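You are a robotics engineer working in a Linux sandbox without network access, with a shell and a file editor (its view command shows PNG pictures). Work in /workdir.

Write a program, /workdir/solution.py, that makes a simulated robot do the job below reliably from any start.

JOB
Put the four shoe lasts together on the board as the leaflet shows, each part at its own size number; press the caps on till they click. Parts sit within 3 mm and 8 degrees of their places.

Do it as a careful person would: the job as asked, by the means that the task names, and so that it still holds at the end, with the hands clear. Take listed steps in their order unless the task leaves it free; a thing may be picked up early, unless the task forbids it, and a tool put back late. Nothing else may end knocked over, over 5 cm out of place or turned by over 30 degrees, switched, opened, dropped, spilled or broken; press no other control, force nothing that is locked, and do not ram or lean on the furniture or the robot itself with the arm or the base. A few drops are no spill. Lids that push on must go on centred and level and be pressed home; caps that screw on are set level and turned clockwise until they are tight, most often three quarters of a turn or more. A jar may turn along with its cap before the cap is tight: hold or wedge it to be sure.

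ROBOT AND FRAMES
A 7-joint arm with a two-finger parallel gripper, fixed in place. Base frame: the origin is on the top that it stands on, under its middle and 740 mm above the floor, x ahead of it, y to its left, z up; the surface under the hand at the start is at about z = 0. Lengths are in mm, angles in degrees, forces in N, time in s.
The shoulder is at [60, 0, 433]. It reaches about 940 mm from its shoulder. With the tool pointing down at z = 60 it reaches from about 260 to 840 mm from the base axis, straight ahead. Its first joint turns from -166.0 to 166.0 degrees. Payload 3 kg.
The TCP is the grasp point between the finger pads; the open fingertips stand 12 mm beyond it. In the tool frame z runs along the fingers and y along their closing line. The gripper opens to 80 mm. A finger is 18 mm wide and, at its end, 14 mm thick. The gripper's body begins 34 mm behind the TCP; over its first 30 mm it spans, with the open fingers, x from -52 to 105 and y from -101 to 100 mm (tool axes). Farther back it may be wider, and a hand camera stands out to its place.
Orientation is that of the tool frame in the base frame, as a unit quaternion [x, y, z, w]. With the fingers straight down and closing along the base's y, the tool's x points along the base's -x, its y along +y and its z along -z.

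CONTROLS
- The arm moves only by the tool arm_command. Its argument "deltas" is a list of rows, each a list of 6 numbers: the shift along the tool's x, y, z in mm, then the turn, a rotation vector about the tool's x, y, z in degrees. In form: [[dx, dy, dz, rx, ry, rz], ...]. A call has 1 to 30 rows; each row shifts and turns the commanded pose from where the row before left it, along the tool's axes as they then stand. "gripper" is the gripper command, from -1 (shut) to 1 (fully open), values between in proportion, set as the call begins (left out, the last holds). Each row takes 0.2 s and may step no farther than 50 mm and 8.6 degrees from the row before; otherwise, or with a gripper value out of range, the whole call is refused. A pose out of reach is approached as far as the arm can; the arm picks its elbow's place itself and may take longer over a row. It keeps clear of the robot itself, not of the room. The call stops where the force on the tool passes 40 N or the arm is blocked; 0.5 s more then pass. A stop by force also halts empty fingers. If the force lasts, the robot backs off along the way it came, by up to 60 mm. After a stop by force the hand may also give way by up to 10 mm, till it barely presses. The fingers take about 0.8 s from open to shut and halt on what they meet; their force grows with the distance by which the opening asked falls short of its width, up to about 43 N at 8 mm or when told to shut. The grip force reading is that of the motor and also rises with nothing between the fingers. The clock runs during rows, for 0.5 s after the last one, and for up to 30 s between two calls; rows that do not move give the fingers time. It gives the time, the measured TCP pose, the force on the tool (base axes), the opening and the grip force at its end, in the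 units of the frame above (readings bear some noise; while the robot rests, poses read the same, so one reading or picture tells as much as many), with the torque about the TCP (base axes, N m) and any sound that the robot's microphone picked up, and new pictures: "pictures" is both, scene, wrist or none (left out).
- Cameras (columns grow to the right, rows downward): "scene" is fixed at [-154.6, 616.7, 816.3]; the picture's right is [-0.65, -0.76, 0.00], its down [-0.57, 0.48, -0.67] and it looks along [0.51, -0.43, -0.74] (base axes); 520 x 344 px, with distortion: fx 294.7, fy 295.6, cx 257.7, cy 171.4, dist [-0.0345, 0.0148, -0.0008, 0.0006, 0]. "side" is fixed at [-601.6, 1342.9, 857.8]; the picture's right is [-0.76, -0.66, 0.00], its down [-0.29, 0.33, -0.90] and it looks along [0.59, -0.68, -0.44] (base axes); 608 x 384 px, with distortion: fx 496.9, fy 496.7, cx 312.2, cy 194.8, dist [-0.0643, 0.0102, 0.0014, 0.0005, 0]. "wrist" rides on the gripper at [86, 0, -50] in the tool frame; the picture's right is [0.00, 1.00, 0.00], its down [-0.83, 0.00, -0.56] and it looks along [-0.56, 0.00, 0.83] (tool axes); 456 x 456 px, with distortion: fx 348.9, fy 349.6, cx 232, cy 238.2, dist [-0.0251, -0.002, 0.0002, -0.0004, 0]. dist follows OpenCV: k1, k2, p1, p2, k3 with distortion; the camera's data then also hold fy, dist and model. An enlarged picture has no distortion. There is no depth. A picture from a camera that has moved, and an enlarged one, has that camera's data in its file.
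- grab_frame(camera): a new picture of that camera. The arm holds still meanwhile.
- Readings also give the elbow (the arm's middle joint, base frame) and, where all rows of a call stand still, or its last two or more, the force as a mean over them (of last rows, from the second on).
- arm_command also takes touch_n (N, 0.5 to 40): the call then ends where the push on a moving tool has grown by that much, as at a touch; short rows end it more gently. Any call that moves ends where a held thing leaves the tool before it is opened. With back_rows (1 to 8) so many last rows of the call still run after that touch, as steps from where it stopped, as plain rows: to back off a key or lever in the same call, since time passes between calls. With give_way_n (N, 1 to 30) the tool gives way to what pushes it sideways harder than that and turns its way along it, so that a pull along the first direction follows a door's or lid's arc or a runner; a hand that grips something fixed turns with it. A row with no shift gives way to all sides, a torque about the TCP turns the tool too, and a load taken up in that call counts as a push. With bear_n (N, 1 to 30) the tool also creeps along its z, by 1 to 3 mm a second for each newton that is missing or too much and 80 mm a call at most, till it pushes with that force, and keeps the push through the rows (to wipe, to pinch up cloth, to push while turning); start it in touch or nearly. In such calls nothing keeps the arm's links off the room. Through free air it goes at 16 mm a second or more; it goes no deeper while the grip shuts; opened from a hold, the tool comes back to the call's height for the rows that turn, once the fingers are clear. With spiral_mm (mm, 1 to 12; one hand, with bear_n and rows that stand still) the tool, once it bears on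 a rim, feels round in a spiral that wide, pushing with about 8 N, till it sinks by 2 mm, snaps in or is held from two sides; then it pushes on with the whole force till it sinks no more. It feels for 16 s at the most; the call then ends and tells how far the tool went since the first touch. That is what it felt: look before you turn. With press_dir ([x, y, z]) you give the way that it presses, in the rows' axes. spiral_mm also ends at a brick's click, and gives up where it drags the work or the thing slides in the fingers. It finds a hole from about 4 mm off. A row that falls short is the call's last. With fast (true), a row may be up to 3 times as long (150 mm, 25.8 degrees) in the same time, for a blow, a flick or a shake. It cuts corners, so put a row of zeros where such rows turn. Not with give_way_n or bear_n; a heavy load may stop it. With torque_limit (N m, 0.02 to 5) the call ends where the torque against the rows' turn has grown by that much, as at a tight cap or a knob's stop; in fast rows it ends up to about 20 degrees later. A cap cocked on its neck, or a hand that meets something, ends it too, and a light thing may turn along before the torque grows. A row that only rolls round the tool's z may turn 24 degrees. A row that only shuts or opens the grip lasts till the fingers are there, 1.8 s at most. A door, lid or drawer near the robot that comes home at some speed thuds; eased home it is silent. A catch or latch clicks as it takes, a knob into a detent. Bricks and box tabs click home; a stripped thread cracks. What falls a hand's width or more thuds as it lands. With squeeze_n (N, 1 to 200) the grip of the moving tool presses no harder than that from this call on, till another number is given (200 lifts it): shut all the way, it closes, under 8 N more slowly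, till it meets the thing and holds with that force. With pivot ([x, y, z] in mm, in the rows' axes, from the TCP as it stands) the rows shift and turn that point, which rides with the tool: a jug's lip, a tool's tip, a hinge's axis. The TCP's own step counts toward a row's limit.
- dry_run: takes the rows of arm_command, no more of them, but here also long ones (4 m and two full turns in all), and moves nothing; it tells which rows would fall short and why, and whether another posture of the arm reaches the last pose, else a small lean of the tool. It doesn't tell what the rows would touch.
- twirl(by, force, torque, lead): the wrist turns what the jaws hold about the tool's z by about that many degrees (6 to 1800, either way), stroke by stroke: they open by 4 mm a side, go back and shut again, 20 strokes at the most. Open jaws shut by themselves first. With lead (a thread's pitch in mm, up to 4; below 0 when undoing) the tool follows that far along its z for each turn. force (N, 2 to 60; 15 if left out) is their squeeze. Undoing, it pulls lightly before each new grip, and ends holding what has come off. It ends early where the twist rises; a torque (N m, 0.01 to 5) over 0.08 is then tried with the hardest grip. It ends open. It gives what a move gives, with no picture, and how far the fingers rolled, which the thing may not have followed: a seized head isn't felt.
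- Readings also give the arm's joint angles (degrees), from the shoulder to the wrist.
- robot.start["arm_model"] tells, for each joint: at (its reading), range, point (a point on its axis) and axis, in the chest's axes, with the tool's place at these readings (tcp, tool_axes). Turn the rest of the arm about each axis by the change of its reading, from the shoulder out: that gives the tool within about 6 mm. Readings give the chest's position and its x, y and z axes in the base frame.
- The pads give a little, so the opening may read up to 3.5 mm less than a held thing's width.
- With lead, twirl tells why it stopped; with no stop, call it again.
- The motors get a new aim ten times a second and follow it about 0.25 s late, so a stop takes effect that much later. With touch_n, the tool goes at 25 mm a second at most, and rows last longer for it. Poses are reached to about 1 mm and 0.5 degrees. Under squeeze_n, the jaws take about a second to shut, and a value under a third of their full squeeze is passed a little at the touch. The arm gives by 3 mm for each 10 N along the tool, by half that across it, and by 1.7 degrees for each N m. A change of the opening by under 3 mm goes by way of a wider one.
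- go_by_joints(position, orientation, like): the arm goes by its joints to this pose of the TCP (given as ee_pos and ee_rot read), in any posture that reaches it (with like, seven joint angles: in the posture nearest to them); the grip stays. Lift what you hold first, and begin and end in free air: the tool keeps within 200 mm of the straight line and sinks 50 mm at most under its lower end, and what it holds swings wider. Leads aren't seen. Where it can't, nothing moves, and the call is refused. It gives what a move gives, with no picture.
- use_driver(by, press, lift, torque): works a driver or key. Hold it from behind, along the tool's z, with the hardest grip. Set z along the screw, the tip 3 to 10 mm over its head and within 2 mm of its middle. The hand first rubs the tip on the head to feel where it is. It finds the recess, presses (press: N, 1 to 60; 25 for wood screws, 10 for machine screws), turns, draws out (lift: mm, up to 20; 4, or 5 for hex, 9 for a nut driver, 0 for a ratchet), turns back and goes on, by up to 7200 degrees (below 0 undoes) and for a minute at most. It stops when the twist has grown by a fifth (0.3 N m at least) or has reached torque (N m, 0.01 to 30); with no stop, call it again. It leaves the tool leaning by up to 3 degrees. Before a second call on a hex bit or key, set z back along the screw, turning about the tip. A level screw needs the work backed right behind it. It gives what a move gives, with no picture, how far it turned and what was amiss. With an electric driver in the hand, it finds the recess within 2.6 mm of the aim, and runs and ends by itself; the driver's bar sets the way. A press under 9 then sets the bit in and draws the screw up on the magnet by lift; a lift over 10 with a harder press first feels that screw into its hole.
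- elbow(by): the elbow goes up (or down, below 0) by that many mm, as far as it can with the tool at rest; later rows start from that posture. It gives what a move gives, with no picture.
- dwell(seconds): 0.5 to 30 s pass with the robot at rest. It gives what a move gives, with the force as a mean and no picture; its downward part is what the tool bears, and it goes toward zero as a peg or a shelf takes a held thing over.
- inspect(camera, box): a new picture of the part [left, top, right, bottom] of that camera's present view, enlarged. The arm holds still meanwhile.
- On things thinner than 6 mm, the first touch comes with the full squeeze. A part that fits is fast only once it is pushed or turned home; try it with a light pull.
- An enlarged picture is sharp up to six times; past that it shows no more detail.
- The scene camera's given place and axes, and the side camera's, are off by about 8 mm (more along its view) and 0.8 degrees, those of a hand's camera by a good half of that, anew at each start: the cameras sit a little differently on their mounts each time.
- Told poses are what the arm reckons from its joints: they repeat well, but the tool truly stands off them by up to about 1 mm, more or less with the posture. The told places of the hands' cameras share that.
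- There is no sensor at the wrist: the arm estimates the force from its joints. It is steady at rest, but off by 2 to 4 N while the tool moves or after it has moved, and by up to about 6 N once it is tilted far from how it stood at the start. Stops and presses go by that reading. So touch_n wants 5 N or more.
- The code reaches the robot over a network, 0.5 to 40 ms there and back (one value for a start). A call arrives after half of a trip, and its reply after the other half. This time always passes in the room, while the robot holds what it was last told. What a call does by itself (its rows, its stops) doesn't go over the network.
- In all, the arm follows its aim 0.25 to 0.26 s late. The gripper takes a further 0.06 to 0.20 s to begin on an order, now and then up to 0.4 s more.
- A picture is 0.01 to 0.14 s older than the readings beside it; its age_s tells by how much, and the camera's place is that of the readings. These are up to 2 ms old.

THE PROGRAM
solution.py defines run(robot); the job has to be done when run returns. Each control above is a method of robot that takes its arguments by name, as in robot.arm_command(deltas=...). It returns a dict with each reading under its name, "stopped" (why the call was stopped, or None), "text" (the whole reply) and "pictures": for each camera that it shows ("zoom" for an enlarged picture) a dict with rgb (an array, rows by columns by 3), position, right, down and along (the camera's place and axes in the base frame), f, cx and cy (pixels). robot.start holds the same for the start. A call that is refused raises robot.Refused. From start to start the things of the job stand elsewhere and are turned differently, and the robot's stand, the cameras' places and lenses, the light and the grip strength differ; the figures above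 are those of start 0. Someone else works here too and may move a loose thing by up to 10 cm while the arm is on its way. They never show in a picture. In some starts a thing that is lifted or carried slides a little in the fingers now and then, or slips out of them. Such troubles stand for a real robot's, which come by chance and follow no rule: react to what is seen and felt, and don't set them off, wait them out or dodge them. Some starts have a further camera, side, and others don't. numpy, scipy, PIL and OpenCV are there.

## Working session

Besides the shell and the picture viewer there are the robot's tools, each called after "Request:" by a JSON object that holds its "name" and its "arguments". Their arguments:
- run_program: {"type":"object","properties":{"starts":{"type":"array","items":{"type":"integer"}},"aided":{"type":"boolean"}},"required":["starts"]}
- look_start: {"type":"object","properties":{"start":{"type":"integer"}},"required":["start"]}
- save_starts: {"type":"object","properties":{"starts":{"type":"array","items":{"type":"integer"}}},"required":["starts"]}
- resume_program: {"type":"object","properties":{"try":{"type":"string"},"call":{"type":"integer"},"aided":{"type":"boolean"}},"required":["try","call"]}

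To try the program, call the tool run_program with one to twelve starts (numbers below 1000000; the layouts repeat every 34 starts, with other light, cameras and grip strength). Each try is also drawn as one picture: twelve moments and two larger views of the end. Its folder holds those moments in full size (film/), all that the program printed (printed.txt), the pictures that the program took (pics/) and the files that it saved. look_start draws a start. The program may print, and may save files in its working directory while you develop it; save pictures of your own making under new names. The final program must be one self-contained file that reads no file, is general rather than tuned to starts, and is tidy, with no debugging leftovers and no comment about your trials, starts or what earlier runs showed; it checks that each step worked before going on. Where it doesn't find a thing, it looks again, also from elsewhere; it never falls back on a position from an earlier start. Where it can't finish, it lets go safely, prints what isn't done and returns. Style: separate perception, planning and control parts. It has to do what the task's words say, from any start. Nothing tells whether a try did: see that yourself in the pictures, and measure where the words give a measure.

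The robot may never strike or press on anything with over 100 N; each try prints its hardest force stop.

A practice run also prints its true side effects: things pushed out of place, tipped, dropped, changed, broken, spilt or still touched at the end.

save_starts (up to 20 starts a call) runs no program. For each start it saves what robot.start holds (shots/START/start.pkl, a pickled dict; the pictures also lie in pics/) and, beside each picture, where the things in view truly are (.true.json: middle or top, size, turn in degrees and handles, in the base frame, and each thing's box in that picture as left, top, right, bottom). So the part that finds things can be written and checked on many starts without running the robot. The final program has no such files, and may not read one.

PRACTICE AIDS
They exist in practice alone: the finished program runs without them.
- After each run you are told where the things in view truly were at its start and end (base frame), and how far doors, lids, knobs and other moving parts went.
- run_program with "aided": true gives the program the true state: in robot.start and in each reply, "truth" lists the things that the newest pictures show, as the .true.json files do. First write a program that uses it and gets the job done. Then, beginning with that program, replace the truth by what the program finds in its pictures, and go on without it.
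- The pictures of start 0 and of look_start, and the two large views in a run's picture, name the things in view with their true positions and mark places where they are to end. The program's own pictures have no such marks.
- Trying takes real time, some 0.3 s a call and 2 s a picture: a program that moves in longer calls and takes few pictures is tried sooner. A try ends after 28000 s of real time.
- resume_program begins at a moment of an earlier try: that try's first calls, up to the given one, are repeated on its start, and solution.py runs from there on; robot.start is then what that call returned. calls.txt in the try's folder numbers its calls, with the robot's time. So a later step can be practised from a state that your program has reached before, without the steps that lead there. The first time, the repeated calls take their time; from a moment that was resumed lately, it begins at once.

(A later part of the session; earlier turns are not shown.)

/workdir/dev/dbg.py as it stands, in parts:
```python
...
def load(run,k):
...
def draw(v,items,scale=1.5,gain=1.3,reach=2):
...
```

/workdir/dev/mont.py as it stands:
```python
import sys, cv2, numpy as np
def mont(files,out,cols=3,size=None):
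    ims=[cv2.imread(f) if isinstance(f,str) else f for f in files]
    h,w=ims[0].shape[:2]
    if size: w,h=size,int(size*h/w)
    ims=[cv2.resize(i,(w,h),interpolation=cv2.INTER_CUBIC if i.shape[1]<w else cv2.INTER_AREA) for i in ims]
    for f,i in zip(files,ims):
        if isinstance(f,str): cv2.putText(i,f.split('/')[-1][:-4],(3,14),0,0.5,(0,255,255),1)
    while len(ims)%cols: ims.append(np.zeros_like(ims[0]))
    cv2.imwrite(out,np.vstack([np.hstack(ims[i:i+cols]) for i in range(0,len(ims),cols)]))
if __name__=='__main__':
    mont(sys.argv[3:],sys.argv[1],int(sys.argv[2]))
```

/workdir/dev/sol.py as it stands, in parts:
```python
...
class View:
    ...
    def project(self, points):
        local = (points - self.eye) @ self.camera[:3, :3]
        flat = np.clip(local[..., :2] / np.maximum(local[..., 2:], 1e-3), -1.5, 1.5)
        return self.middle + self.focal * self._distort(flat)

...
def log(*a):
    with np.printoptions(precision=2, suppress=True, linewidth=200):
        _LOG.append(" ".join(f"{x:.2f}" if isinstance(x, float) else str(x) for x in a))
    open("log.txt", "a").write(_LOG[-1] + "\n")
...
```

Request:
{"name": "run_program", "arguments": {"starts": [0,1,8,14], "aided": true}}

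```text
start 0: the program ran to its end; ended at 794 s after 578 calls; force stops 0; side effects: ls fore21 was dropped, not set down; ls heel23 was dropped, not set down; ls fore27 was dropped, not set down; ls fore25 was dropped, not set down; picture: runs/020_start0/film.png
truly, at the start (base frame, mm): heel block middle [416.0, -269.0, 30.0], turned -24.0 degrees; last forepart middle [297.0, 326.0, 25.0], turned 175.0 degrees; heel block middle [85.0, 460.0, 32.0], turned -32.0 degrees; last forepart middle [404.0, -376.0, 27.0], turned 5.0 degrees; heel block middle [301.0, -373.0, 33.0], turned 92.0 degrees; last forepart middle [492.0, 475.0, 28.0], turned 70.0 degrees; heel block middle [469.0, 338.0, 35.0], turned -80.0 degrees; last forepart middle [280.0, -186.0, 30.0], turned 102.0 degrees; size cap middle [323.0, 552.0, 6.0], turned -30.0 degrees; size cap middle [603.0, -262.0, 6.0], turned 25.0 degrees; size cap middle [337.0, -262.0, 6.0], turned 104.0 degrees; size cap middle [72.0, 278.0, 6.0], turned 44.0 degrees
truly, at the end (base frame, mm): heel block middle [388.0, 218.0, 44.0], turned -89.0 degrees; last forepart middle [322.0, 219.0, 39.0], turned -89.0 degrees; heel block middle [162.0, 437.0, 32.0], turned 137.0 degrees; last forepart middle [404.0, -376.0, 27.0], turned 5.0 degrees; heel block middle [393.0, 34.0, 47.0], turned -90.0 degrees; last forepart middle [493.0, 182.0, 24.0], turned -54.0 degrees; heel block middle [396.0, -58.0, 49.0], turned -90.0 degrees; last forepart middle [310.0, -57.0, 44.0], turned -90.0 degrees; size cap middle [393.0, 218.0, 75.0], turned 12.0 degrees; size cap middle [603.0, -262.0, 6.0], turned 25.0 degrees; size cap middle [400.0, 34.0, 81.0], turned -155.0 degrees; size cap middle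 [403.0, -58.0, 84.0], turned 134.0 degrees; leaflet middle [593.0, 37.0, 133.0], turned -90.0 degrees
heel 23: practice drop
heel 23: the arm stopped: stopped in row 3: the force on the tool changed by as much as was asked; the commanded pose now lies on the row's line, as far along as the tool got
heel 23: the arm stopped: stopped in row 3: the held thing left the tool; the commanded pose is now the measured one
heel 23: it is not between the fingers
heel 23: it is not between the fingers
heel 23: the arm stopped: stopped in row 3: the held thing left the tool; the commanded pose is now the measured one
forepart 21: practice drop
forepart 25: practice drop
forepart 27: practice drop
forepart 25: no grasp reaches it
forepart 25: no grasp reaches it
forepart 25: no grasp reaches it
forepart 25: no grasp reaches it
forepart 25: no grasp reaches it
Not done: heel 23, forepart 23, forepart 25, cap 23

start 1: the program ran to its end; ended at 556 s after 429 calls; force stops 0; side effects: none; picture: runs/020_start1/film.png
truly, at the start (base frame, mm): heel block middle [231.0, -313.0, 30.0], turned 52.0 degrees; last forepart middle [267.0, 588.0, 25.0], turned 81.0 degrees; heel block middle [336.0, 452.0, 32.0], turned -129.0 degrees; last forepart middle [294.0, -178.0, 27.0], turned 82.0 degrees; heel block middle [171.0, -207.0, 33.0], turned 99.0 degrees; last forepart middle [458.0, 564.0, 28.0], turned -6.0 degrees; heel block middle [29.0, 421.0, 35.0], turned -11.0 degrees; last forepart middle [254.0, -91.0, 30.0], turned -94.0 degrees; size cap middle [140.0, 593.0, 6.0], turned 11.0 degrees; size cap middle [385.0, -238.0, 6.0], turned -90.0 degrees; size cap middle [538.0, -110.0, 6.0], turned 139.0 degrees; size cap middle [360.0, 585.0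, 6.0], turned 99.0 degrees; leaflet middle [546.0, 185.0, 133.0], turned -90.0 degrees
truly, at the end (base frame, mm): heel block middle [445.0, 60.0, 30.0], turned -5.0 degrees; last forepart middle [267.0, 588.0, 25.0], turned 81.0 degrees; heel block middle [341.0, 226.0, 46.0], turned -90.0 degrees; last forepart middle [269.0, 228.0, 41.0], turned -90.0 degrees; heel block middle [343.0, 134.0, 47.0], turned -90.0 degrees; last forepart middle [264.0, 135.0, 42.0], turned -90.0 degrees; heel block middle [347.0, 42.0, 49.0], turned -90.0 degrees; last forepart middle [261.0, 43.0, 44.0], turned -90.0 degrees; size cap middle [140.0, 593.0, 6.0], turned 11.0 degrees; size cap middle [347.0, 226.0, 78.0], turned -180.0 degrees; size cap middle [350.0, 134.0, 81.0], turned 69.0 degrees; size cap middle [354.0, 42.0, 84.0], turned -11.0 degrees; leaflet middle [550.0, 185.0, 133.0], turned -90.0 degrees
heel 21: practice drop
heel 21: no grasp reaches it
heel 21: no grasp reaches it
heel 21: no grasp reaches it
heel 21: no grasp reaches it
heel 21: no grasp reaches it
forepart 27: practice drop
Not done: heel 21, forepart 21, cap 21

start 8: the program ran to its end; ended at 1739 s after 1071 calls; force stops 1, the hardest at 40 N; side effects: ls fore21 was dropped, not set down; ls heel27 was dropped, not set down; ls heel25 was dropped, not set down; picture: runs/020_start8/film.png
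truly, at the start (base frame, mm): heel block middle [381.0, -53.0, 30.0], turned -29.0 degrees; last forepart middle [181.0, 450.0, 25.0], turned -40.0 degrees; heel block middle [94.0, 366.0, 32.0], turned -118.0 degrees; last forepart middle [745.0, 52.0, 27.0], turned -42.0 degrees; heel block middle [405.0, -152.0, 33.0], turned 110.0 degrees; last forepart middle [151.0, 550.0, 28.0], turned 133.0 degrees; heel block middle [13.0, 492.0, 35.0], turned 122.0 degrees; last forepart middle [540.0, 46.0, 30.0], turned -108.0 degrees; size cap middle [-45.0, 328.0, 6.0], turned 112.0 degrees; size cap middle [597.0, -103.0, 6.0], turned 119.0 degrees; size cap middle [639.0, -87.0, 6.0], turned -53.0 degrees; size cap middle [107.0, 680.0, 6.0], turned 38.0 degrees; leaflet middle [479.0, 357.0, 133.0], turned -45.0 degrees
truly, at the end (base frame, mm): heel block middle [226.0, 322.0, 44.0], turned -45.0 degrees; last forepart middle [178.0, 277.0, 39.0], turned -45.0 degrees; heel block middle [294.0, 260.0, 46.0], turned -45.0 degrees; last forepart middle [242.0, 210.0, 41.0], turned -45.0 degrees; heel block middle [360.0, 197.0, 47.0], turned -45.0 degrees; last forepart middle [304.0, 141.0, 42.0], turned -45.0 degrees; heel block middle [347.0, 319.0, 28.0], turned -143.0 degrees; last forepart middle [540.0, 46.0, 30.0], turned -108.0 degrees; size cap middle [230.0, 326.0, 75.0], turned 38.0 degrees; size cap middle [423.0, 270.0, 6.0], turned -29.0 degrees; size cap middle [365.0, 201.0, 81.0], turned 104.0 degrees; size cap middle [107.0, 680.0, 6.0], turned 38.0 degrees; leaflet middle [485.0, 362.0, 133.0], turned -46.0 degrees
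heel 23: practice drop
heel 23: the arm stopped: stopped in row 2: the force on the tool passed its limit at 40 N (the readings are from after the stop); the commanded pose is now the measured one
heel 25: practice drop
heel 27: practice drop
heel 27: the arm stopped: stopped in row 6: the held thing left the tool; the commanded pose is now the measured one
heel 27: no grasp reaches it
heel 27: no grasp reaches it
heel 27: no grasp reaches it
heel 27: no grasp reaches it
forepart 21: practice drop
forepart 23: the arm stopped: stopped in row 3: the held thing left the tool; the commanded pose is now the measured one
forepart 25: it has shifted in the fingers
forepart 25: practice drop
forepart 23: it has shifted in the fingers
forepart 21: the arm stopped: stopped in row 21: the held thing left the tool; the commanded pose is now the measured one
forepart 25: the arm stopped: stopped in row 7: the held thing left the tool; the commanded pose is now the measured one
cap 21: the arm stopped: stopped in row 4: the held thing left the tool; the commanded pose is now the measured one
cap 23: practice drop
cap 21: the arm stopped: stopped in row 1: the held thing left the tool; the commanded pose is now the measured one
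cap 23: no grasp reaches it
cap 23: no grasp reaches it
cap 23: no grasp reaches it
cap 23: no grasp reaches it
cap 23: no grasp reaches it
Not done: heel 27, forepart 27, cap 23, cap 27

start 14: the program ran to its end; ended at 5568 s after 5636 calls; force stops 0; side effects: ls fore21 was dropped, not set down; ls fore23 was dropped, not set down; ls fore27 was dropped, not set down; picture: runs/020_start14/film.png
truly, at the start (base frame, mm): heel block middle [294.0, -295.0, 30.0], turned -69.0 degrees; last forepart middle [357.0, 317.0, 25.0], turned 26.0 degrees; heel block middle [413.0, 448.0, 32.0], turned 42.0 degrees; last forepart middle [433.0, -300.0, 27.0], turned -5.0 degrees; heel block middle [341.0, -414.0, 33.0], turned 168.0 degrees; last forepart middle [241.0, 294.0, 28.0], turned -2.0 degrees; heel block middle [164.0, 476.0, 35.0], turned -117.0 degrees; last forepart middle [540.0, -449.0, 30.0], turned 162.0 degrees; size cap middle [314.0, 400.0, 6.0], turned 13.0 degrees; size cap middle [32.0, -327.0, 6.0], turned 106.0 degrees; size cap middle [179.0, -465.0, 6.0], turned 95.0 degrees; size cap middle [491.0, 237.0, 6.0], turned 165.0 degrees; leaflet middle [598.0, -18.0, 133.0], turned -90.0 degrees
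truly, at the end (base frame, mm): heel block middle [388.0, 118.0, 44.0], turned -90.0 degrees; last forepart middle [322.0, 119.0, 39.0], turned -90.0 degrees; heel block middle [391.0, 26.0, 46.0], turned -90.0 degrees; last forepart middle [319.0, 27.0, 41.0], turned -90.0 degrees; heel block middle [394.0, -66.0, 47.0], turned -90.0 degrees; last forepart middle [315.0, -64.0, 42.0], turned -90.0 degrees; heel block middle [397.0, -158.0, 49.0], turned -89.0 degrees; last forepart middle [311.0, -157.0, 44.0], turned -91.0 degrees; size cap middle [376.0, 306.0, 6.0], turned -37.0 degrees; size cap middle [397.0, 26.0, 78.0], turned -106.0 degrees; size cap middle [334.0, -347.0, 6.0], turned 2.0 degrees; size cap middle [460.0, 68.0, 6.0], turned 8.0 degrees
forepart 21: practice drop
forepart 23: practice drop
forepart 25: the arm stopped: stopped in row 5: the held thing left the tool; the commanded pose is now the measured one
forepart 27: practice drop
forepart 23: the arm stopped: stopped in row 9: the held thing left the tool; the commanded pose is now the measured one
forepart 23: it has shifted in the fingers
cap 21: practice drop
cap 23: practice drop
cap 25: practice drop
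cap 27: practice drop
cap 27: it was not found
cap 21: the arm stopped: stopped in row 3: the held thing left the tool; the commanded pose is now the measured one
cap 27: no grasp reaches it
cap 27: it was not found
cap 21: no grasp reaches it
cap 21: it was not found
cap 25: no grasp reaches it
heel 21: it does not sit at its place
heel 23: it does not sit at its place
heel 25: it does not sit at its place
heel 27: it does not sit at its place
heel 21: it was not found
heel 23: it was not found
heel 25: it was not found
heel 27: it was not found
cap 25: it was not found
heel 21: it was not found
heel 23: it was not found
heel 25: it was not found
heel 27: it was not found
Not done: heel 21, heel 23, heel 25, heel 27, cap 21, cap 25, cap 27
```

```bash
cd /workdir; cat > dev/lg.sh <<'E'
# usage: lg.sh RUN from to   (condensed log with view numbers)
awk '/^  \[view/{v=$2; next} /^  \[/{next} /^  follow/{next} /^ relax/{next} {print v":"$0}' runs/$1/log.txt | sed 's/np.float64//g; s/array//g; s/  */ /g' | sed -n "$2,$3p" | cut -c1-170
E
sh dev/lg.sh 020_start0 1 200 | grep -n -A62 'DROPPED heel 23' | cut -d- -f2- 
```

```text
18:17:DROPPED heel 23 [227.1 393.3 166.5]
17:TROUBLE heel 23: practice drop
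19:search heel 23 [227.1 393.3 0. ] False [218.56 305.46 25. ]
22: identify heel 23 [0.97 0.59 0.55 0.35 0.34 0.39 0.42] 102.73 [192.78 334.67 25.87]
22:take heel 25 [ 336.14 -371.3 -0. ] tilt 0.00 cost 0.00 lean 0.00 t 113.40
23: hover [-0.48 -0.75 -0. 0. 0. -0.33] 0.97 0.88 [ -1. 33.1 -46.4 141.1 59.7 27.4 79. ]
24: at grasp [-0.08 -0.27 -0. 0. 0. -0.07] 0.97 0.50 [-0.02 0.31 0.74 -0.27 -0.14 0.12]
24: width 39.90 41.48 43.30
25: in hand [-0.45 -0.35 -0.51 -0.08 0.49 -0.14] 0.99 0.28 39.90
26: in hand [ 0.09 -0.14 0.15 0.08 -0.11 -0.08] 0.99 0.38 39.90
26: board [-0.7 -0.12 0. 0. 0. -0.01] [ -8.1 28.9 -0.8 151.5 -77.3 -0.5 68.1]
27: in hand [-0.15 -0.03 0.03 0.07 0.14 -0.03] 0.99 0.45 39.90
27: seated [0.56 0.59 0.12 0.09 0. 0.05] [-0.5, -0.4, 4.0]
27: down [ 1.41 -0.22 -0.21 0.18 -0.04 0.01] [0.1, -1.0, 4.6]
28: confirm heel 25 True [-0.04 -0.15 -0. 0. 0. 0.54] 0.47
28:take heel 27 [434.52 332.11 -0. ] tilt 0.00 cost 0.00 lean 0.00 t 141.20
29: hover [-0.53 -0.31 0. 0. -0. -0.3 ] 0.92 0.92 [ 1.9 35.2 33.9 127.2 -41.4 29.1 58.1]
30: at grasp [-0.16 -0. 0. 0. 0. 0.02] 0.99 0.54 [-0.18 -0.94 0.48 0.04 0.15 -0.19]
30: width 41.40 43.35 42.70
31: in hand [-0.07 -0.45 -0.08 -0.11 0.29 -0.19] 0.99 0.32 41.40
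32: in hand [-0.03 -0.12 -0.06 0.02 0.34 -0.05] 1.00 0.41 41.40
32: board [-0.64 0.17 0. 0. 0. 0.02] [ -9.6 26.5 2.3 159.9 9.7 -6.2 -17.5]
33: in hand [-0.06 -0.01 0.01 0.02 0.04 0.01] 1.00 0.49 41.30
33: seated [-0.24 -0.13 0.03 0.22 0.24 0.25] [1.3, -0.9, 1.6]
33: down [ 1.42 -0.23 0.05 0.05 -0.13 -0.13] [1.1, 0.3, 3.7]
34: confirm heel 27 True [-0.5 0.51 0. 0. -0. 0.18] 0.64
34:take heel 23 [192.78 334.67 25.87] tilt 102.73 cost 7.41 lean 35.47 t 171.80
35: hover [-0.3 0.45 -1.64 0.52 -0.13 0.32] 0.98 0.74 [ -31.3 59.4 60. 140.6 -42.4 48.1 -117.3]
35: STOP [ -20. 66. 46. 140. -52. 36. -111.] [225.2, 303.8, 38.7] [0.4, 1.1, -0.3] 79.90 stopped in row 3: the force on the tool changed by as much as was aske
35:TROUBLE heel 23: the arm stopped: stopped in row 3: the force on the tool changed by as much as was asked; the commanded pose now lies on the row's line, as far along 
36:take heel 23 [191.26 334.02 26.94] tilt 103.53 cost 4.07 lean 21.03 t 187.10
37: hover [ 0.55 0.52 0.96 -0.35 -0.4 0.4 ] 0.94 0.93 [ 30.3 16.7 23.2 155.5 37.6 21.3 -167.6]
38: at grasp [-0.41 -0.13 -0.08 -0.01 0.25 -0.03] 0.83 0.29 [-0.52 -0.24 0.52 -0.07 -0.06 -0.02]
38: width 58.40 60.57 41.70
38: STOP [ 31. 33. 27. 152. 46. 7. -174.] [217.0, 302.2, 62.9] [-2.3, 1.0, -1.8] 0.00 stopped in row 3: the held thing left the tool; the commanded pose is 
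38:TROUBLE heel 23: the arm stopped: stopped in row 3: the held thing left the tool; the commanded pose is now the measured one
40:search heel 23 [217. 302.2 0. ] False [218.58 302.08 25. ]
43: identify heel 23 [0.88 0.38 0.45 0.4 0.4 ] 102.87 [195.12 331.82 26.21]
43: DRY [ 59.7 -8. 6.7 164.9 40.2 24.9 67.2] 30 [225.66 300.01 36.57] would fall short: row 13, 14, 15 (row 13: joint 5, 6 at its end (1 is at the shoulder); short by 4.0
43: DRY [ 59.7 -8. 6.7 164.9 40.2 24.9 67.2] 30 [225.66 300.01 36.57] would fall short: row 13, 14, 15 (row 13: joint 5, 6 at its end (1 is at the shoulder); short by 4.0
43:take heel 23 [195.12 331.82 26.21] tilt 102.87 cost 4.04 lean 20.91 t 230.90
44: hover [-0.25 0.31 -0.5 -0.03 -0.27 0.54] 0.94 0.93 [ -28.7 44.6 58.4 153.9 -54.9 27.9 -100.4]
45: at grasp [ 4.27 1.11 6.94 -1.01 -8.57 1.98] 0.00 0.16 [ 0.73 0.19 -0.07 0.21 0.26 0.01]
45:TROUBLE heel 23: it is not between the fingers
46:take heel 23 [194.91 331.53 26.81] tilt 102.94 cost 4.17 lean 21.15 t 246.50
47: hover [ 0.29 0.2 -0.64 -0.06 -0.05 0.13] 0.96 0.93 [ 26.9 16.7 26. 156.5 40.3 19.7 -168.1]
48: at grasp [0. 0. 0. 0. 0. 0.] 0.00 0.16 [-0.74 0.09 -0.15 0.19 -0.11 -0.18]
48:TROUBLE heel 23: it is not between the fingers
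49:take heel 23 [194.83 331.98 27.38] tilt 102.85 cost 4.15 lean 21.24 t 256.90
50: hover [-0.28 0.07 -0.2 0.01 0.02 0.05] 0.98 0.92 [ 27.2 16.5 25.7 156.4 40.9 20.4 -168.6]
51: at grasp [0. 0. 0. 0. 0. 0.] 0.00 0.14 [ 0.84 -0.16 0.29 -0.08 -0.12 0.14]
51: width 58.40 60.57 41.80
51: STOP [ 26. 34. 31. 153. 45. 5. -174.] [216.4, 297.6, 61.5] [-2.1, 1.7, -1.7] 0.00 stopped in row 3: the held thing left the tool; the commanded pose is 
51:TROUBLE heel 23: the arm stopped: stopped in row 3: the held thing left the tool; the commanded pose is now the measured one
53:search heel 23 [216.4 297.6 0. ] False [220.49 301.72 25. ]
56: identify heel 23 [0.92 0.37 0.45 0.37 0.41] 102.71 [200.98 334.77 25.53]
56:take heel 23 [200.98 334.77 25.53] tilt 102.71 cost 2.27 lean 11.39 t 300.60
57: hover [-0.53 0.03 -0.9 -0.27 0.13 0.71] 0.93 0.92 [ 3.9 27.2 33.6 158.5 -60.9 4.3 -76.5]
58: at grasp [ 0.52 -0.23 -0.69 -0.26 -2.24 0.51] 0.71 0.24 [ 0.15 -0.32 -0.66 0.11 0.1 0.09]
58: width 60.80 61.33 42.20
59: in hand [-0.35 1.19 0.89 0.51 -0. -0.04] 0.94 0.48 60.80
59: set down heel 23 [182.44 453.08 23.7 ] 32.65 tilt 24.55 lean 70.20
60:search heel 23 [166.18 429.05 54.36] False [166.66 438.69 25. ]
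```

```bash
cd /workdir; sh dev/lg.sh 020_start0 80 400 | grep -vE 'in hand|seated|down \[|board \[|entry|hover|at grasp|width|pressed|seat ' | head -70; python dev/dbg.py 020_start0 35 36 38 45 58 59
```

```text
60:search heel 23 [166.18 429.05 54.36] False [166.66 438.69 25. ]
63: identify heel 23 [0.97 0.5 0.55 0.45 0.47] 0.35 [183.36 460.61 -1.29]
63:take forepart 21 [292.81 288.88 -0. ] tilt 0.00 cost 0.00 lean 0.00 t 344.50
65:DROPPED forepart 21 [310.9 281.7 158.1]
65:TROUBLE forepart 21: practice drop
67:search forepart 21 [310.9 281.7 0. ] False [307.09 349.89 25. ]
70: identify forepart 21 [0.57 0.97 0.7 0.48 0.53] 1.35 [316.45 320.62 -1.62]
70:take forepart 25 [450.18 492.19 -0. ] tilt 0.00 cost 0.00 lean 0.00 t 385.40
72:DROPPED forepart 25 [442.1 174.3 161.1]
72:TROUBLE forepart 25: practice drop
74:search forepart 25 [442.1 174.3 0. ] False [467.78 174.37 25. ]
77: identify forepart 25 [0.43 0.62 0.73 0.82 0.62] 96.90 [450.52 151.87 24.62]
77:take forepart 27 [ 233.21 -194.45 -0. ] tilt 0.00 cost 1.50 lean 15.00 t 426.00
79:DROPPED forepart 27 [339.6 -78.9 165.7]
79:TROUBLE forepart 27: practice drop
81:search forepart 27 [339.6 -78.9 0. ] False [ 115.99 -226.98 25. ]
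84: identify forepart 27 [0.42 0.37 0.45 0.56 0.93] 155.01 [ 144.01 -240.01 54.52]
84:take forepart 21 [315.86 320.34 -0. ] tilt 0.00 cost 1.50 lean 15.00 t 485.30
93: confirm forepart 21 True [-1.09 0.18 -0. -0. -0. 0.04] 1.11
93:TROUBLE forepart 25: no grasp reaches it
95:search forepart 25 [496.01 187.05 23.74] False [471.35 175.52 25. ]
98: identify forepart 25 [0.49 0.75 0.86 0.59] 96.44 [450.18 152.03 23.82]
98:take forepart 27 [ 144.01 -240.01 54.52] tilt 155.01 cost 4.19 lean 50.78 t 542.90
101: set down forepart 27 [ 261.55 -369.21 82.51] 34.17 tilt 54.50 lean 55.00
102:search forepart 27 [ 308.35 -339.07 55.88] False [ 277.97 -357.54 25. ]
105: identify forepart 27 [0.49 0.5 0.64 0.98] 0.31 [ 245.02 -391.95 -1.12]
105:take forepart 27 [ 244.92 -391.96 -0. ] tilt 0.00 cost 0.00 lean 0.00 t 591.80
114: confirm forepart 27 True [-0.54 -0.42 -0. 0. 0. 0.57] 0.54
114:TROUBLE forepart 25: no grasp reaches it
116:search forepart 25 [495.75 187.12 23.29] False [471.31 175.29 25. ]
119: identify forepart 25 [0.46 0.73 0.84] 96.64 [450.32 151.88 24.22]
119:TROUBLE forepart 25: no grasp reaches it
121:search forepart 25 [495.84 187.03 23.51] False [471.42 175.51 25. ]
124: identify forepart 25 [0.44 0.74 0.85] 96.69 [450.5 151.95 24.66]
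124:TROUBLE forepart 25: no grasp reaches it
126:search forepart 25 [496.04 187.07 23.85] False [471.26 175.06 25. ]
129: identify forepart 25 [0.44 0.74 0.85] 96.96 [450.52 151.9 25.17]
129:TROUBLE forepart 25: no grasp reaches it
131:search forepart 25 [496. 187.08 23.88] False [471.28 175.31 25. ]
134: identify forepart 25 [0.47 0.74 0.85] 96.47 [450.32 151.88 23.89]
134:take cap 21 [323.35 554.31 -0. ] tilt 0.00 cost 0.00 lean 0.00 t 702.60
138: confirm cap 21 True [ -1.43 0.29 -0. 0. -0. -140.27] 1.46
138:take cap 25 [ 338.25 -262.33 -0. ] tilt 0.00 cost 0.00 lean 0.00 t 724.70
142: confirm cap 25 True [ 0.14 0. -0. 0. -0. -79.58] 0.14
142:take cap 27 [ 73.34 278.15 0. ] tilt 0.00 cost 0.00 lean 0.00 t 751.70
146: confirm cap 27 True [ 0.1 -0.01 -0. 0. -0. -90.36] 0.10
147: confirm heel 21 True [ 2.13 -0.43 0. 0. 0. 1.15] 2.35
147: confirm forepart 21 False [-2.75 0.7 -0. -0. -0. 0.48] 2.94
148: confirm forepart 21 True [-0.25 -0.02 -0. -0. -0. 1.68] 1.23
148: confirm cap 21 True [ -2.04 0.37 -0. 0. 0. -139.67] 2.07
150: confirm heel 25 True [ 0.43 0.11 -0. 0. 0. 0.29] 0.43
150: confirm cap 25 True [ 0.15 0.1 -0. 0. -0. -79.77] 0.17
151: confirm heel 27 True [ 1.13 -0.4 -0. 0. 0. 0.45] 1.32
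151: confirm forepart 27 True [-1.25 0.27 -0. 0. -0. 0.34] 1.38
151: confirm cap 27 True [ -0.76 -0.02 -0. -0. -0. -90.56] 0.76
```

View /workdir/pics/a.png

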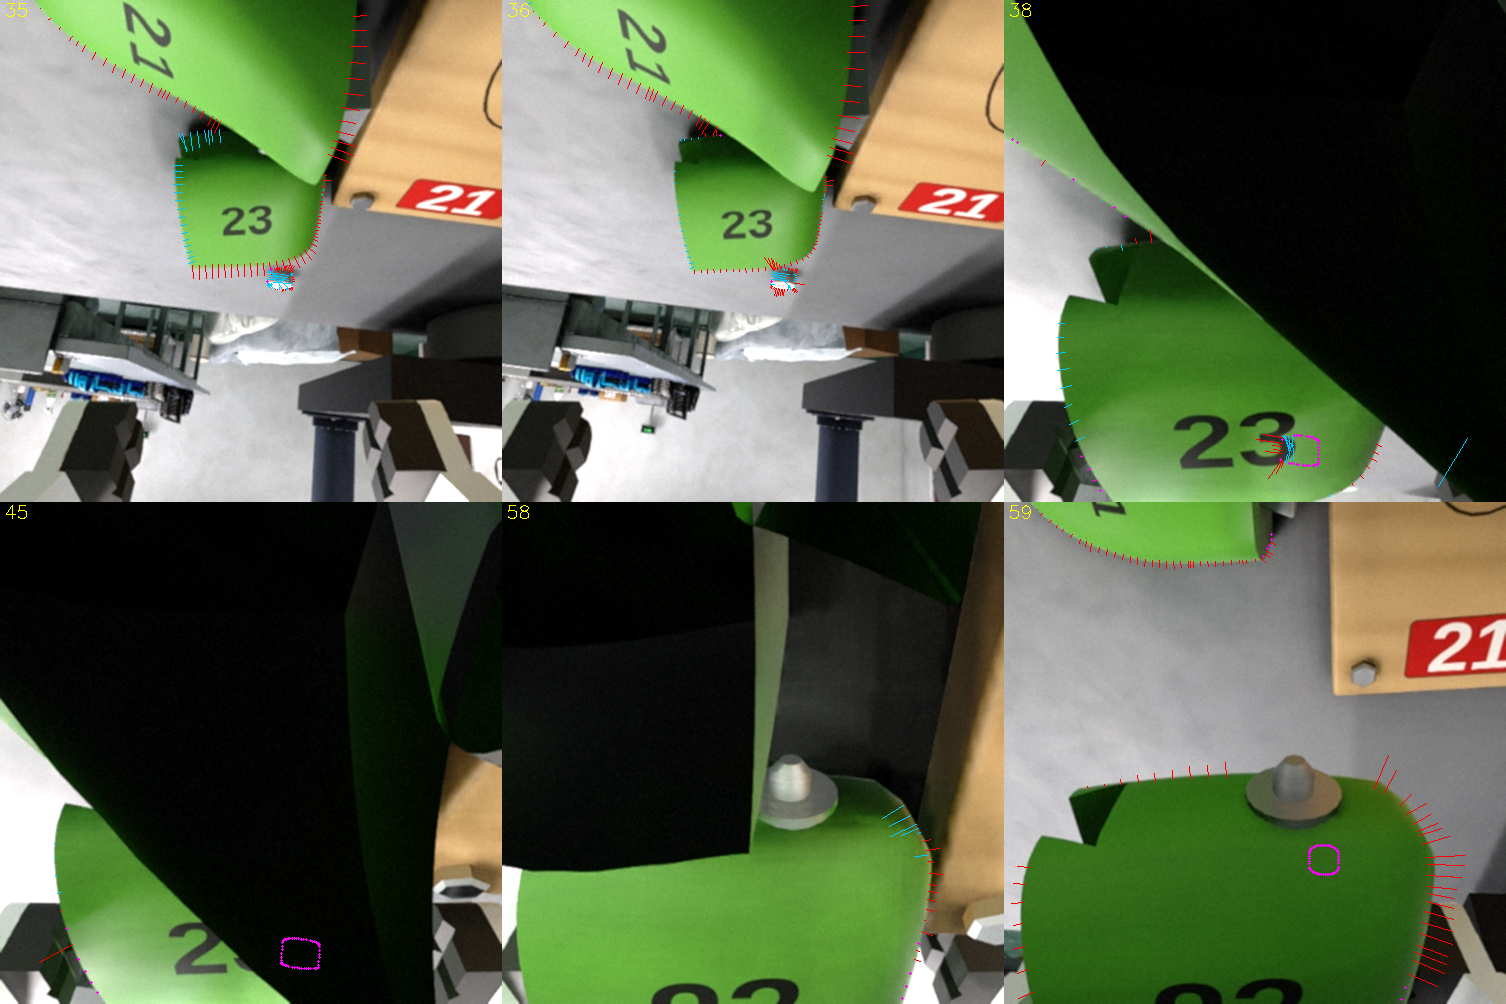

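```bash
cd /workdir; for r in 020_start1 020_start8; do sh dev/lg.sh $r 1 900 | grep -E 'DROP|TROUBLE|identify|take|STOP|set down' | cut -c1-130 | awk '!/no grasp/ || !s[substr($0,index($0,"TROUBLE"))]++' | head -75 > /tmp/$r.txt; done; head -9 /tmp/020_start1.txt; echo; cat /tmp/020_start8.txt
```

```text
9:take heel 21 [ 254.89 -330.54 0. ] tilt 0.00 cost 0.00 lean 0.00 t 46.50
11:DROPPED heel 21 [405.7 156.5 158.6]
11:TROUBLE heel 21: practice drop
16: identify heel 21 [0.91 0.74 0.68 0.75 0.59 0.57 0.6 0.59] 70.49 [418.4 28.57 17.9 ]
16:take heel 23 [313.42 469.96 -0. ] tilt 0.00 cost 0.00 lean 0.00 t 86.70
22:take heel 25 [ 205.43 -203.13 -0. ] tilt 0.00 cost 1.50 lean 15.00 t 110.50
28:take heel 27 [ 24.3 384.81 -0. ] tilt 0.00 cost 0.00 lean 0.00 t 148.60
32: STOP [ 9. 33. -2. 165. -5. -18. 12.] [344.4, 41.4, 53.5] [-1.8, -0.8, -0.4] 41.40 stopped in row 2: the force on the tool chan
34:TROUBLE heel 21: no grasp reaches it

9:take heel 21 [367.34 -76.09 -0. ] tilt 0.00 cost 0.00 lean 0.00 t 50.40
15:take heel 23 [ 67.75 381.73 -0. ] tilt 0.00 cost 0.00 lean 0.00 t 72.40
17:DROPPED heel 23 [276.6 272.6 163.9]
17:TROUBLE heel 23: practice drop
22: identify heel 23 [0.87 0.53 0.45 0.42 0.36 0.39 0.42] 103.33 [167.72 230.94 39.35]
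22:take heel 23 [167.72 230.94 39.35] tilt 103.33 cost 6.69 lean 46.52 t 116.80
24: STOP [ 65. 37. 3. 145. 13. 45. 21.] [123.6, 234.9, 44.8] [0.8, 0.2, -3.4] 62.60 bot's body; short by 27.0 mm and 0.0 degrees)
25: STOP [ 65. 38. 4. 141. 12. 48. 22.] [127.6, 256.1, 45.4] [2.0, -0.3, -3.1] 62.60 stopped in row 2: the force on the tool passe
25:TROUBLE heel 23: the arm stopped: stopped in row 2: the force on the tool passed its limit at 40 N (the readings are from after
25: STOP [ 65. 36. 4. 142. 12. 49. 22.] [127.5, 255.5, 55.2] [1.3, -0.1, -3.6] 62.60 egrees)
26: set down heel 23 [104.61 389.34 40.41] 55.58 tilt 50.03 lean 40.00
26: STOP [ 31. 46. 36. 144. 25. 19. -55.] [72.8, 360.2, 46.1] [0.4, -0.7, -1.6] 62.60 stopped in row 2: the force on the tool chan
31: identify heel 23 [0.95 0.67 0.51 0.37 0.3 0.36 0.35] 102.98 [ 74.67 434.23 26.09]
31:take heel 25 [ 436.78 -138.51 -0. ] tilt 0.00 cost 0.00 lean 0.00 t 165.10
33:DROPPED heel 25 [373.4 181.6 164.1]
33:TROUBLE heel 25: practice drop
38: identify heel 25 [0.6 0.92 0.52 0.38 0.3 0.34 0.35] 100.04 [328.38 116.78 39.71]
38:take heel 25 [328.38 116.78 39.71] tilt 100.04 cost 3.11 lean 50.29 t 211.80
41: set down heel 25 [ 436.87 -168.8 6.83] -110.03 tilt 17.78 lean 35.00
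45: identify heel 25 [0.67 0.95 0.73 0.5 0.5 0.36 0.36] 0.60 [ 445.11 -170.06 -1.06]
45:take heel 27 [ 45.06 511.19 -0. ] tilt 0.00 cost 0.00 lean 0.00 t 268.20
47:DROPPED heel 27 [359.7 299.9 178.4]
47:TROUBLE heel 27: practice drop
52: identify heel 27 [0.57 0.69 0.95 0.4 0.46 0.49 0.51] 81.30 [388.04 322.09 22.4 ]
52:take heel 27 [388.04 322.09 22.4 ] tilt 81.30 cost 1.80 lean 30.33 t 319.20
54: STOP [ 44. 11. 2. 148. -152. 10. -29.] [307.5, 301.1, 176.0] [-1.1, -0.9, -0.5] 0.00 stopped in row 6: the held thing left the
54:TROUBLE heel 27: the arm stopped: stopped in row 6: the held thing left the tool; the commanded pose is now the measured one
59: identify heel 27 [0.62 0.65 0.95 0.41 0.53 0.54 0.65] 98.28 [396.57 316.22 33.07]
59:take heel 25 [ 445.14 -169.9 -0. ] tilt 0.00 cost 0.70 lean 0.00 t 364.40
63: STOP [ 34. 32. 1. 155. 6. -7. -17.] [358.8, 193.6, 55.5] [-1.6, -0.2, 1.0] 38.90 stopped in row 2: the force on the tool chang
65:take heel 23 [ 73.09 434.2 26.19] tilt 102.77 cost 3.02 lean 45.37 t 391.50
68: set down heel 23 [ 38.44 457.64 8.32] 51.00 tilt 23.15 lean 35.00
72: identify heel 23 [0.97 0.64 0.49 0.47 0.48 0.46] 0.58 [ 31.08 461.52 -0.75]
72:take heel 23 [ 30.94 461.34 -0. ] tilt 0.00 cost 0.70 lean 0.00 t 441.90
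78:TROUBLE heel 27: no grasp reaches it
83: identify heel 27 [0.96 0.43 0.43 0.55 0.59] 99.56 [396.29 315.52 33.67]
88: identify heel 27 [0.96 0.44 0.48 0.47 0.58] 99.45 [396.41 315.71 33.64]
93: identify heel 27 [0.95 0.44 0.5 0.55 0.59] 98.58 [396.55 315.75 33.05]
98: identify heel 27 [0.97 0.44 0.48 0.55 0.58] 99.54 [396.29 315.81 33.63]
98:take forepart 21 [206.29 477.94 0. ] tilt 0.00 cost 0.00 lean 0.00 t 554.80
100:DROPPED forepart 21 [194.1 290.4 157.6]
100:TROUBLE forepart 21: practice drop
105: identify forepart 21 [0.49 0.92 0.63 0.55 0.4 ] 126.23 [215.86 466.52 35.27]
105:take forepart 23 [774.01 81.94 0. ] tilt 0.00 cost 0.00 lean 0.00 t 608.30
107: STOP [ -22. 48. 29. 100. -35. 41. -201.] [711.3, 61.1, 138.4] [-0.9, -0.2, -1.4] 0.00 stopped in row 3: the held thing left t
107:TROUBLE forepart 23: the arm stopped: stopped in row 3: the held thing left the tool; the commanded pose is now the measured o
112: identify forepart 23 [0.51 0.66 0.97 0.59 0.48] 1.37 [807.62 95.6 -0.48]
112:take forepart 25 [118.55 520.16 -0. ] tilt 0.00 cost 0.00 lean 0.00 t 650.60
120:TROUBLE forepart 25: it has shifted in the fingers
121: set down forepart 25 [ 440.57 -178.84 0. ] 70.00 tilt 0.00 lean 25.13
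121: STOP [ -16. 40. -9. 133. 76. 32. -167.] [445.9, -164.6, 34.0] [-0.5, -1.0, -0.4] 46.70 stopped in row 2: the force on the too
126: identify forepart 25 [0.52 0.49 0.62 0.97 0.59] 0.37 [ 442.05 -176.2 -1.59]
126:take forepart 25 [ 441.81 -176.28 -0. ] tilt 0.00 cost 1.50 lean 15.00 t 716.00
128:DROPPED forepart 25 [450. -42.7 159.4]
128:TROUBLE forepart 25: practice drop
133: identify forepart 25 [0.42 0.44 0.61 0.96 0.64] 155.32 [444.25 -40.19 49.7 ]
133:take forepart 21 [215.71 466.31 36.2 ] tilt 125.96 cost 3.43 lean 13.09 t 763.50
136: set down forepart 21 [ 93.8 464.44 74.18] -97.02 tilt 78.34 lean 49.48
140: identify forepart 21 [0.62 0.95 0.62 0.57 0.44] 154.57 [ 23.03 456.51 43.72]
140:take forepart 23 [809.24 98.6 -0. ] tilt 0.00 cost 0.72 lean 0.00 t 815.40
143: set down forepart 23 [676.45 62.12 2.54] 53.00 tilt 2.15 lean 0.00
147: identify forepart 23 [0.6 0.68 0.95 0.67 0.54] 0.75 [676.21 63.33 -2.24]
147:take forepart 23 [675.51 63.19 -0. ] tilt 0.00 cost 0.00 lean 0.00 t 867.90
151:TROUBLE forepart 23: it has shifted in the fingers
152: set down forepart 23 [188.76 529.47 0. ] 170.00 tilt 0.00 lean 3.03
157: identify forepart 23 [0.56 0.61 0.98 0.61 0.47] 0.47 [188.58 531.14 -1.64]
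157:take forepart 23 [188.58 530.93 -0. ] tilt 0.00 cost 1.50 lean 15.00 t 929.60
166:take forepart 21 [ 22.79 456.04 43.97] tilt 154.01 cost 2.36 lean 36.22 t 988.20
169: STOP [108. 30. -8. 134. -2. 25. -68.] [0.0, 471.5, 107.1] [0.0, 1.1, -1.6] 0.00 stopped in row 21: the held thing left the to
169:TROUBLE forepart 21: the arm stopped: stopped in row 21: the held thing left the tool; the commanded pose is now the measured 
174: identify forepart 21 [0.56 0.97 0.38 0.36] 153.18 [101.24 538.86 44.66]
174:take forepart 25 [444.25 -40.19 49.7 ] tilt 155.32 cost 4.02 lean 30.91 t 1055.00
177: set down forepart 25 [ 441.94 -169.25 91.45] 42.77 tilt 75.01 lean 51.84
177: STOP [-28. 42. -8. 124. 55. 64. -10.] [449.8, -155.7, 68.7] [-1.4, -0.7, 2.5] 55.70 stopped in row 2: the force on the tool c
181: identify forepart 25 [0.41 0.43 0.96 0.61] 155.36 [ 424.24 -114.81 49.55]
```

```bash
cd /workdir; python - <<'E'
import sys; sys.path.insert(0,'/workdir/dev')
from dbg import *
a=[]
for r,k in (('020_start0',96),('020_start0',97),('020_start1',14),('020_start1',15),('020_start8',81),('020_start8',82),('020_start8',23),('020_start8',25)):
    v,sc,h=load(r,k); im=draw(v,[],0.85); cv2.putText(im,r[4:]+':%d'%k,(4,16),0,.6,(0,255,255),1); a.append(im)
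mont(a,'pics/a.png',4)
E
sh dev/lg.sh 020_start14 1 2000 | grep -E 'DROP|TROUBLE|identify|take|STOP|set down|confirm' | cut -c1-130 | sed -n '/DROPPED cap 21/,$p' | awk '{k=$0; sub(/^[0-9]*:/,"",k); if (k ~ /False$/) {n++; next}; if(n) print "   ("n" failed identifies)"; n=0; print}' | head -50
```

```text
145:DROPPED cap 21 [365.7 313.7 149.5]
145:TROUBLE cap 21: practice drop
150: identify cap 21 0.84 ((180.0), ([352.04, 336.04, 11. ]))
150:take cap 23 [ 31.64 -325.29 0. ] tilt 0.00 cost 0.00 lean 0.00 t 761.60
152:DROPPED cap 23 [ 293.7 -257.8 178.1]
152:TROUBLE cap 23: practice drop
157: identify cap 23 0.60 ((0.0), ([ 347.23, -226.78, -0. ]))
157:take cap 25 [ 178.44 -463.11 -0. ] tilt 0.00 cost 0.00 lean 0.00 t 804.40
159:DROPPED cap 25 [ 377.2 -235.4 156.6]
159:TROUBLE cap 25: practice drop
164: identify cap 25 0.68 ((89.9999999239893), ([ 359. , -282.39, 10. ]))
164:take cap 27 [492.33 235.19 0. ] tilt 0.00 cost 0.00 lean 0.00 t 844.20
166:DROPPED cap 27 [489.5 -4.1 155.3]
166:TROUBLE cap 27: practice drop
   (12 failed identifies)
223:TROUBLE cap 27: it was not found
224:take cap 23 [ 346.25 -226.47 -0. ] tilt 0.00 cost 1.50 lean 15.00 t 1129.90
228: confirm cap 23 True [ 0.08 0.32 -0. -0. 0. -89.79] 0.32
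228:take cap 21 [352.39 335.9 11. ] tilt 180.00 cost 1.19 lean 0.00 t 1176.60
231: set down cap 21 [361.58 331.94 16.47] 86.44 tilt 133.19 lean 45.00
231: STOP [ 42. 54. 0. 105. 18. 65. 9.] [364.6, 332.9, 18.8] [1.2, -2.2, 0.0] 19.20 stopped in row 2: the force on the tool change
235: identify cap 21 0.85 ((180.0), ([353.37, 322.95, 11. ]))
   (1 failed identifies)
235:take cap 25 [ 359.37 -280.71 10. ] tilt 90.00 cost 1.23 lean 10.00 t 1222.00
238: set down cap 25 [ 331.13 -352.75 10.4 ] 38.49 tilt 39.82 lean 40.00
242: identify cap 25 0.69 ((180.0), ([ 330.59, -352.84, 11. ]))
   (1 failed identifies)
242:take cap 21 [353.37 322.95 11. ] tilt 180.00 cost 1.19 lean 0.00 t 1287.10
245: set down cap 21 [358.66 334.93 15.07] -172.36 tilt 128.18 lean 50.00
245: STOP [ 58. 56. -2. 100. -16. 72. -11.] [358.8, 337.6, 21.4] [1.6, -0.3, 1.5] 19.20 stopped in row 2: the force on the tool ch
249: identify cap 21 0.85 ((180.0), ([358.98, 321.87, 11. ]))
   (1 failed identifies)
249:take cap 25 [ 330.59 -352.84 11. ] tilt 180.00 cost 1.19 lean 0.00 t 1351.60
252: set down cap 25 [ 329.86 -352. 15.22] 167.57 tilt 128.29 lean 50.00
252: STOP [-109. 58. 38. 130. 62. 19. 17.] [327.1, -353.2, 17.1] [-0.6, -3.4, 1.5] 19.20 stopped in row 2: the force on the tool c
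256: identify cap 25 0.70 ((180.0), ([ 338.44, -345.28, 11. ]))
   (1 failed identifies)
256:take cap 21 [358.98 321.87 11. ] tilt 180.00 cost 1.19 lean 0.00 t 1423.50
259: set down cap 21 [359.27 334.43 15.67] 171.94 tilt 132.97 lean 45.00
259: STOP [ 55. 54. -2. 103. -10. 67. -8.] [360.3, 337.0, 20.3] [1.8, -1.2, 0.9] 19.00 stopped in row 2: the force on the tool cha
263: identify cap 21 0.85 ((180.0), ([360.07, 322.51, 11. ]))
   (1 failed identifies)
263:take cap 25 [ 338.44 -345.28 11. ] tilt 180.00 cost 1.19 lean 0.00 t 1487.50
266: set down cap 25 [ 337.33 -348.48 16.52] -96.21 tilt 133.20 lean 45.00
266: STOP [ 4. 59. -37. 127. -13. 28. -45.] [339.0, -347.2, 18.7] [1.0, -1.9, 1.4] 19.20 stopped in row 2: the force on the tool c
270: identify cap 25 0.70 ((180.0), ([ 328.92, -351.46, 11. ]))
   (1 failed identifies)
270:take cap 21 [360.07 322.51 11. ] tilt 180.00 cost 1.19 lean 0.00 t 1553.50
273: set down cap 21 [354.03 332.21 16.6 ] 6.09 tilt 132.99 lean 45.00
273: STOP [ 47. 41. 12. 132. -94. 52. -12.] [350.2, 333.8, 46.4] [0.0, -0.2, -0.6] 0.00 stopped in row 3: the held thing left the 
```

View /workdir/pics/a.png

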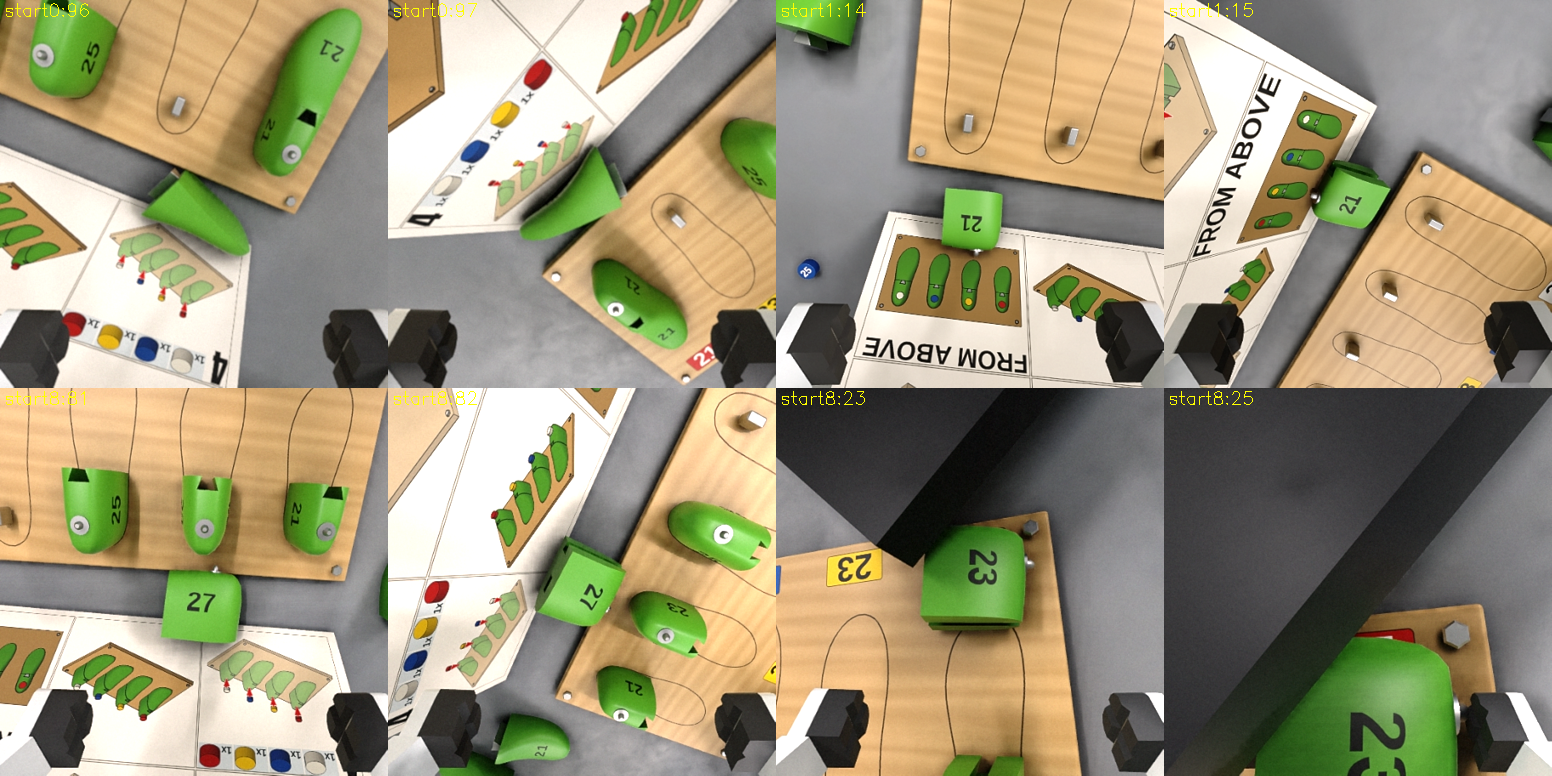

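```bash
cd /workdir; sh dev/lg.sh 020_start14 1 9000 > /tmp/l14.txt; wc -l /tmp/l14.txt; grep -n TROUBLE /tmp/l14.txt | sed -n '11,20p' | cut -c1-100; awk '{print $2}' /tmp/l14.txt | sort | uniq -c | sort -rn | head -5; n=$(grep -n 'cap 25: no grasp' /tmp/l14.txt | head -1 | cut -d: -f1); grep -n -B0 'DRY' /tmp/l14.txt | awk 'NR<14 || NR%600==0' | cut -c1-200; grep -c relax runs/020_start14/log.txt; grep -E 'relax|REFUSED' runs/020_start14/log.txt | tail -4
```

```text
9000 /tmp/l14.txt
249:223:TROUBLE cap 27: it was not found
324:273:TROUBLE cap 21: the arm stopped: stopped in row 3: the held thing left the tool; the command
388:321:TROUBLE cap 27: no grasp reaches it
1207:324:TROUBLE cap 27: it was not found
1240:325:TROUBLE cap 21: no grasp reaches it
2009:326:TROUBLE cap 21: it was not found
2042:327:TROUBLE cap 25: no grasp reaches it
2139:328:TROUBLE heel 21: it does not sit at its place
2236:329:TROUBLE heel 23: it does not sit at its place
2333:330:TROUBLE heel 25: it does not sit at its place
   4313 STOP
   4295 allow
     83 cap
     50 identify
     47 in
122:99: DRY [-49. 11.3 -7.8 139.1 33. 31.1 72.9] 44 [ 304.79 -403.1 26.22] would fall short: row 22 (row 22: joint 2, 5 at its end (1 is at the shoulder); short by 101.0 mm a
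123:99: DRY [-49. 11.3 -7.8 139.1 33. 31.1 72.9] 44 [ 304.79 -403.1 26.22] would fall short: row 22 (row 22: joint 2, 5 at its end (1 is at the shoulder); short by 101.0 mm a
--
389:322: DRY [-51.2 8.7 2. 147.4 35.8 24.9 69.7] 66 [-570.51 373.88 230.94] ll short: row 21, 22 (row 21: the arm would meet the robot's body; short by 14.0 mm and 3.0 degree
390:322: DRY [-51.2 8.7 2. 147.4 35.8 24.9 69.7] 66 [-570.51 373.88 230.94] ll short: row 21, 22 (row 21: the arm would meet the robot's body; short by 14.0 mm and 3.0 degree
8716
 relax [ 49.6  63.8  83.6 138.7 -73.6  80.9  10.6] [-214.3  315.7  207.2]
 relax by way of [-176.12  271.75  207.2 ]
 relax [ 49.6  63.8  83.6 138.7 -73.6  80.9  10.6] [-214.3  315.7  207.2]
 relax by way of [-176.12  271.75  207.2 ]
```

```bash
cd /workdir; python - <<'E'
import sys; sys.path.insert(0,'/workdir/dev')
from dbg import *
a=[]
r='020_start14'
for k,p in ((162,(359,-282,10)),(163,(359,-282,10)),(164,(359,-282,10)),(241,(330,-352,10)),(169,(460,68,6)),(170,(460,68,6)),(171,(460,68,6)),(172,(460,68,6))):
    v,sc,h=load(r,k); c=v.project(np.array(p,float)); im=cv2.getRectSubPix((v.rgb*1.1).clip(0,255).astype(np.uint8)[...,::-1].copy(),(120,120),tuple(c)); im=cv2.resize(im,None,fx=3,fy=3,interpolation=cv2.INTER_CUBIC); cv2.putText(im,'%d'%k,(4,16),0,.6,(0,255,255),1); a.append(im)
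mont(a,'pics/a.png',4)
E
```

```text
(no output)
```

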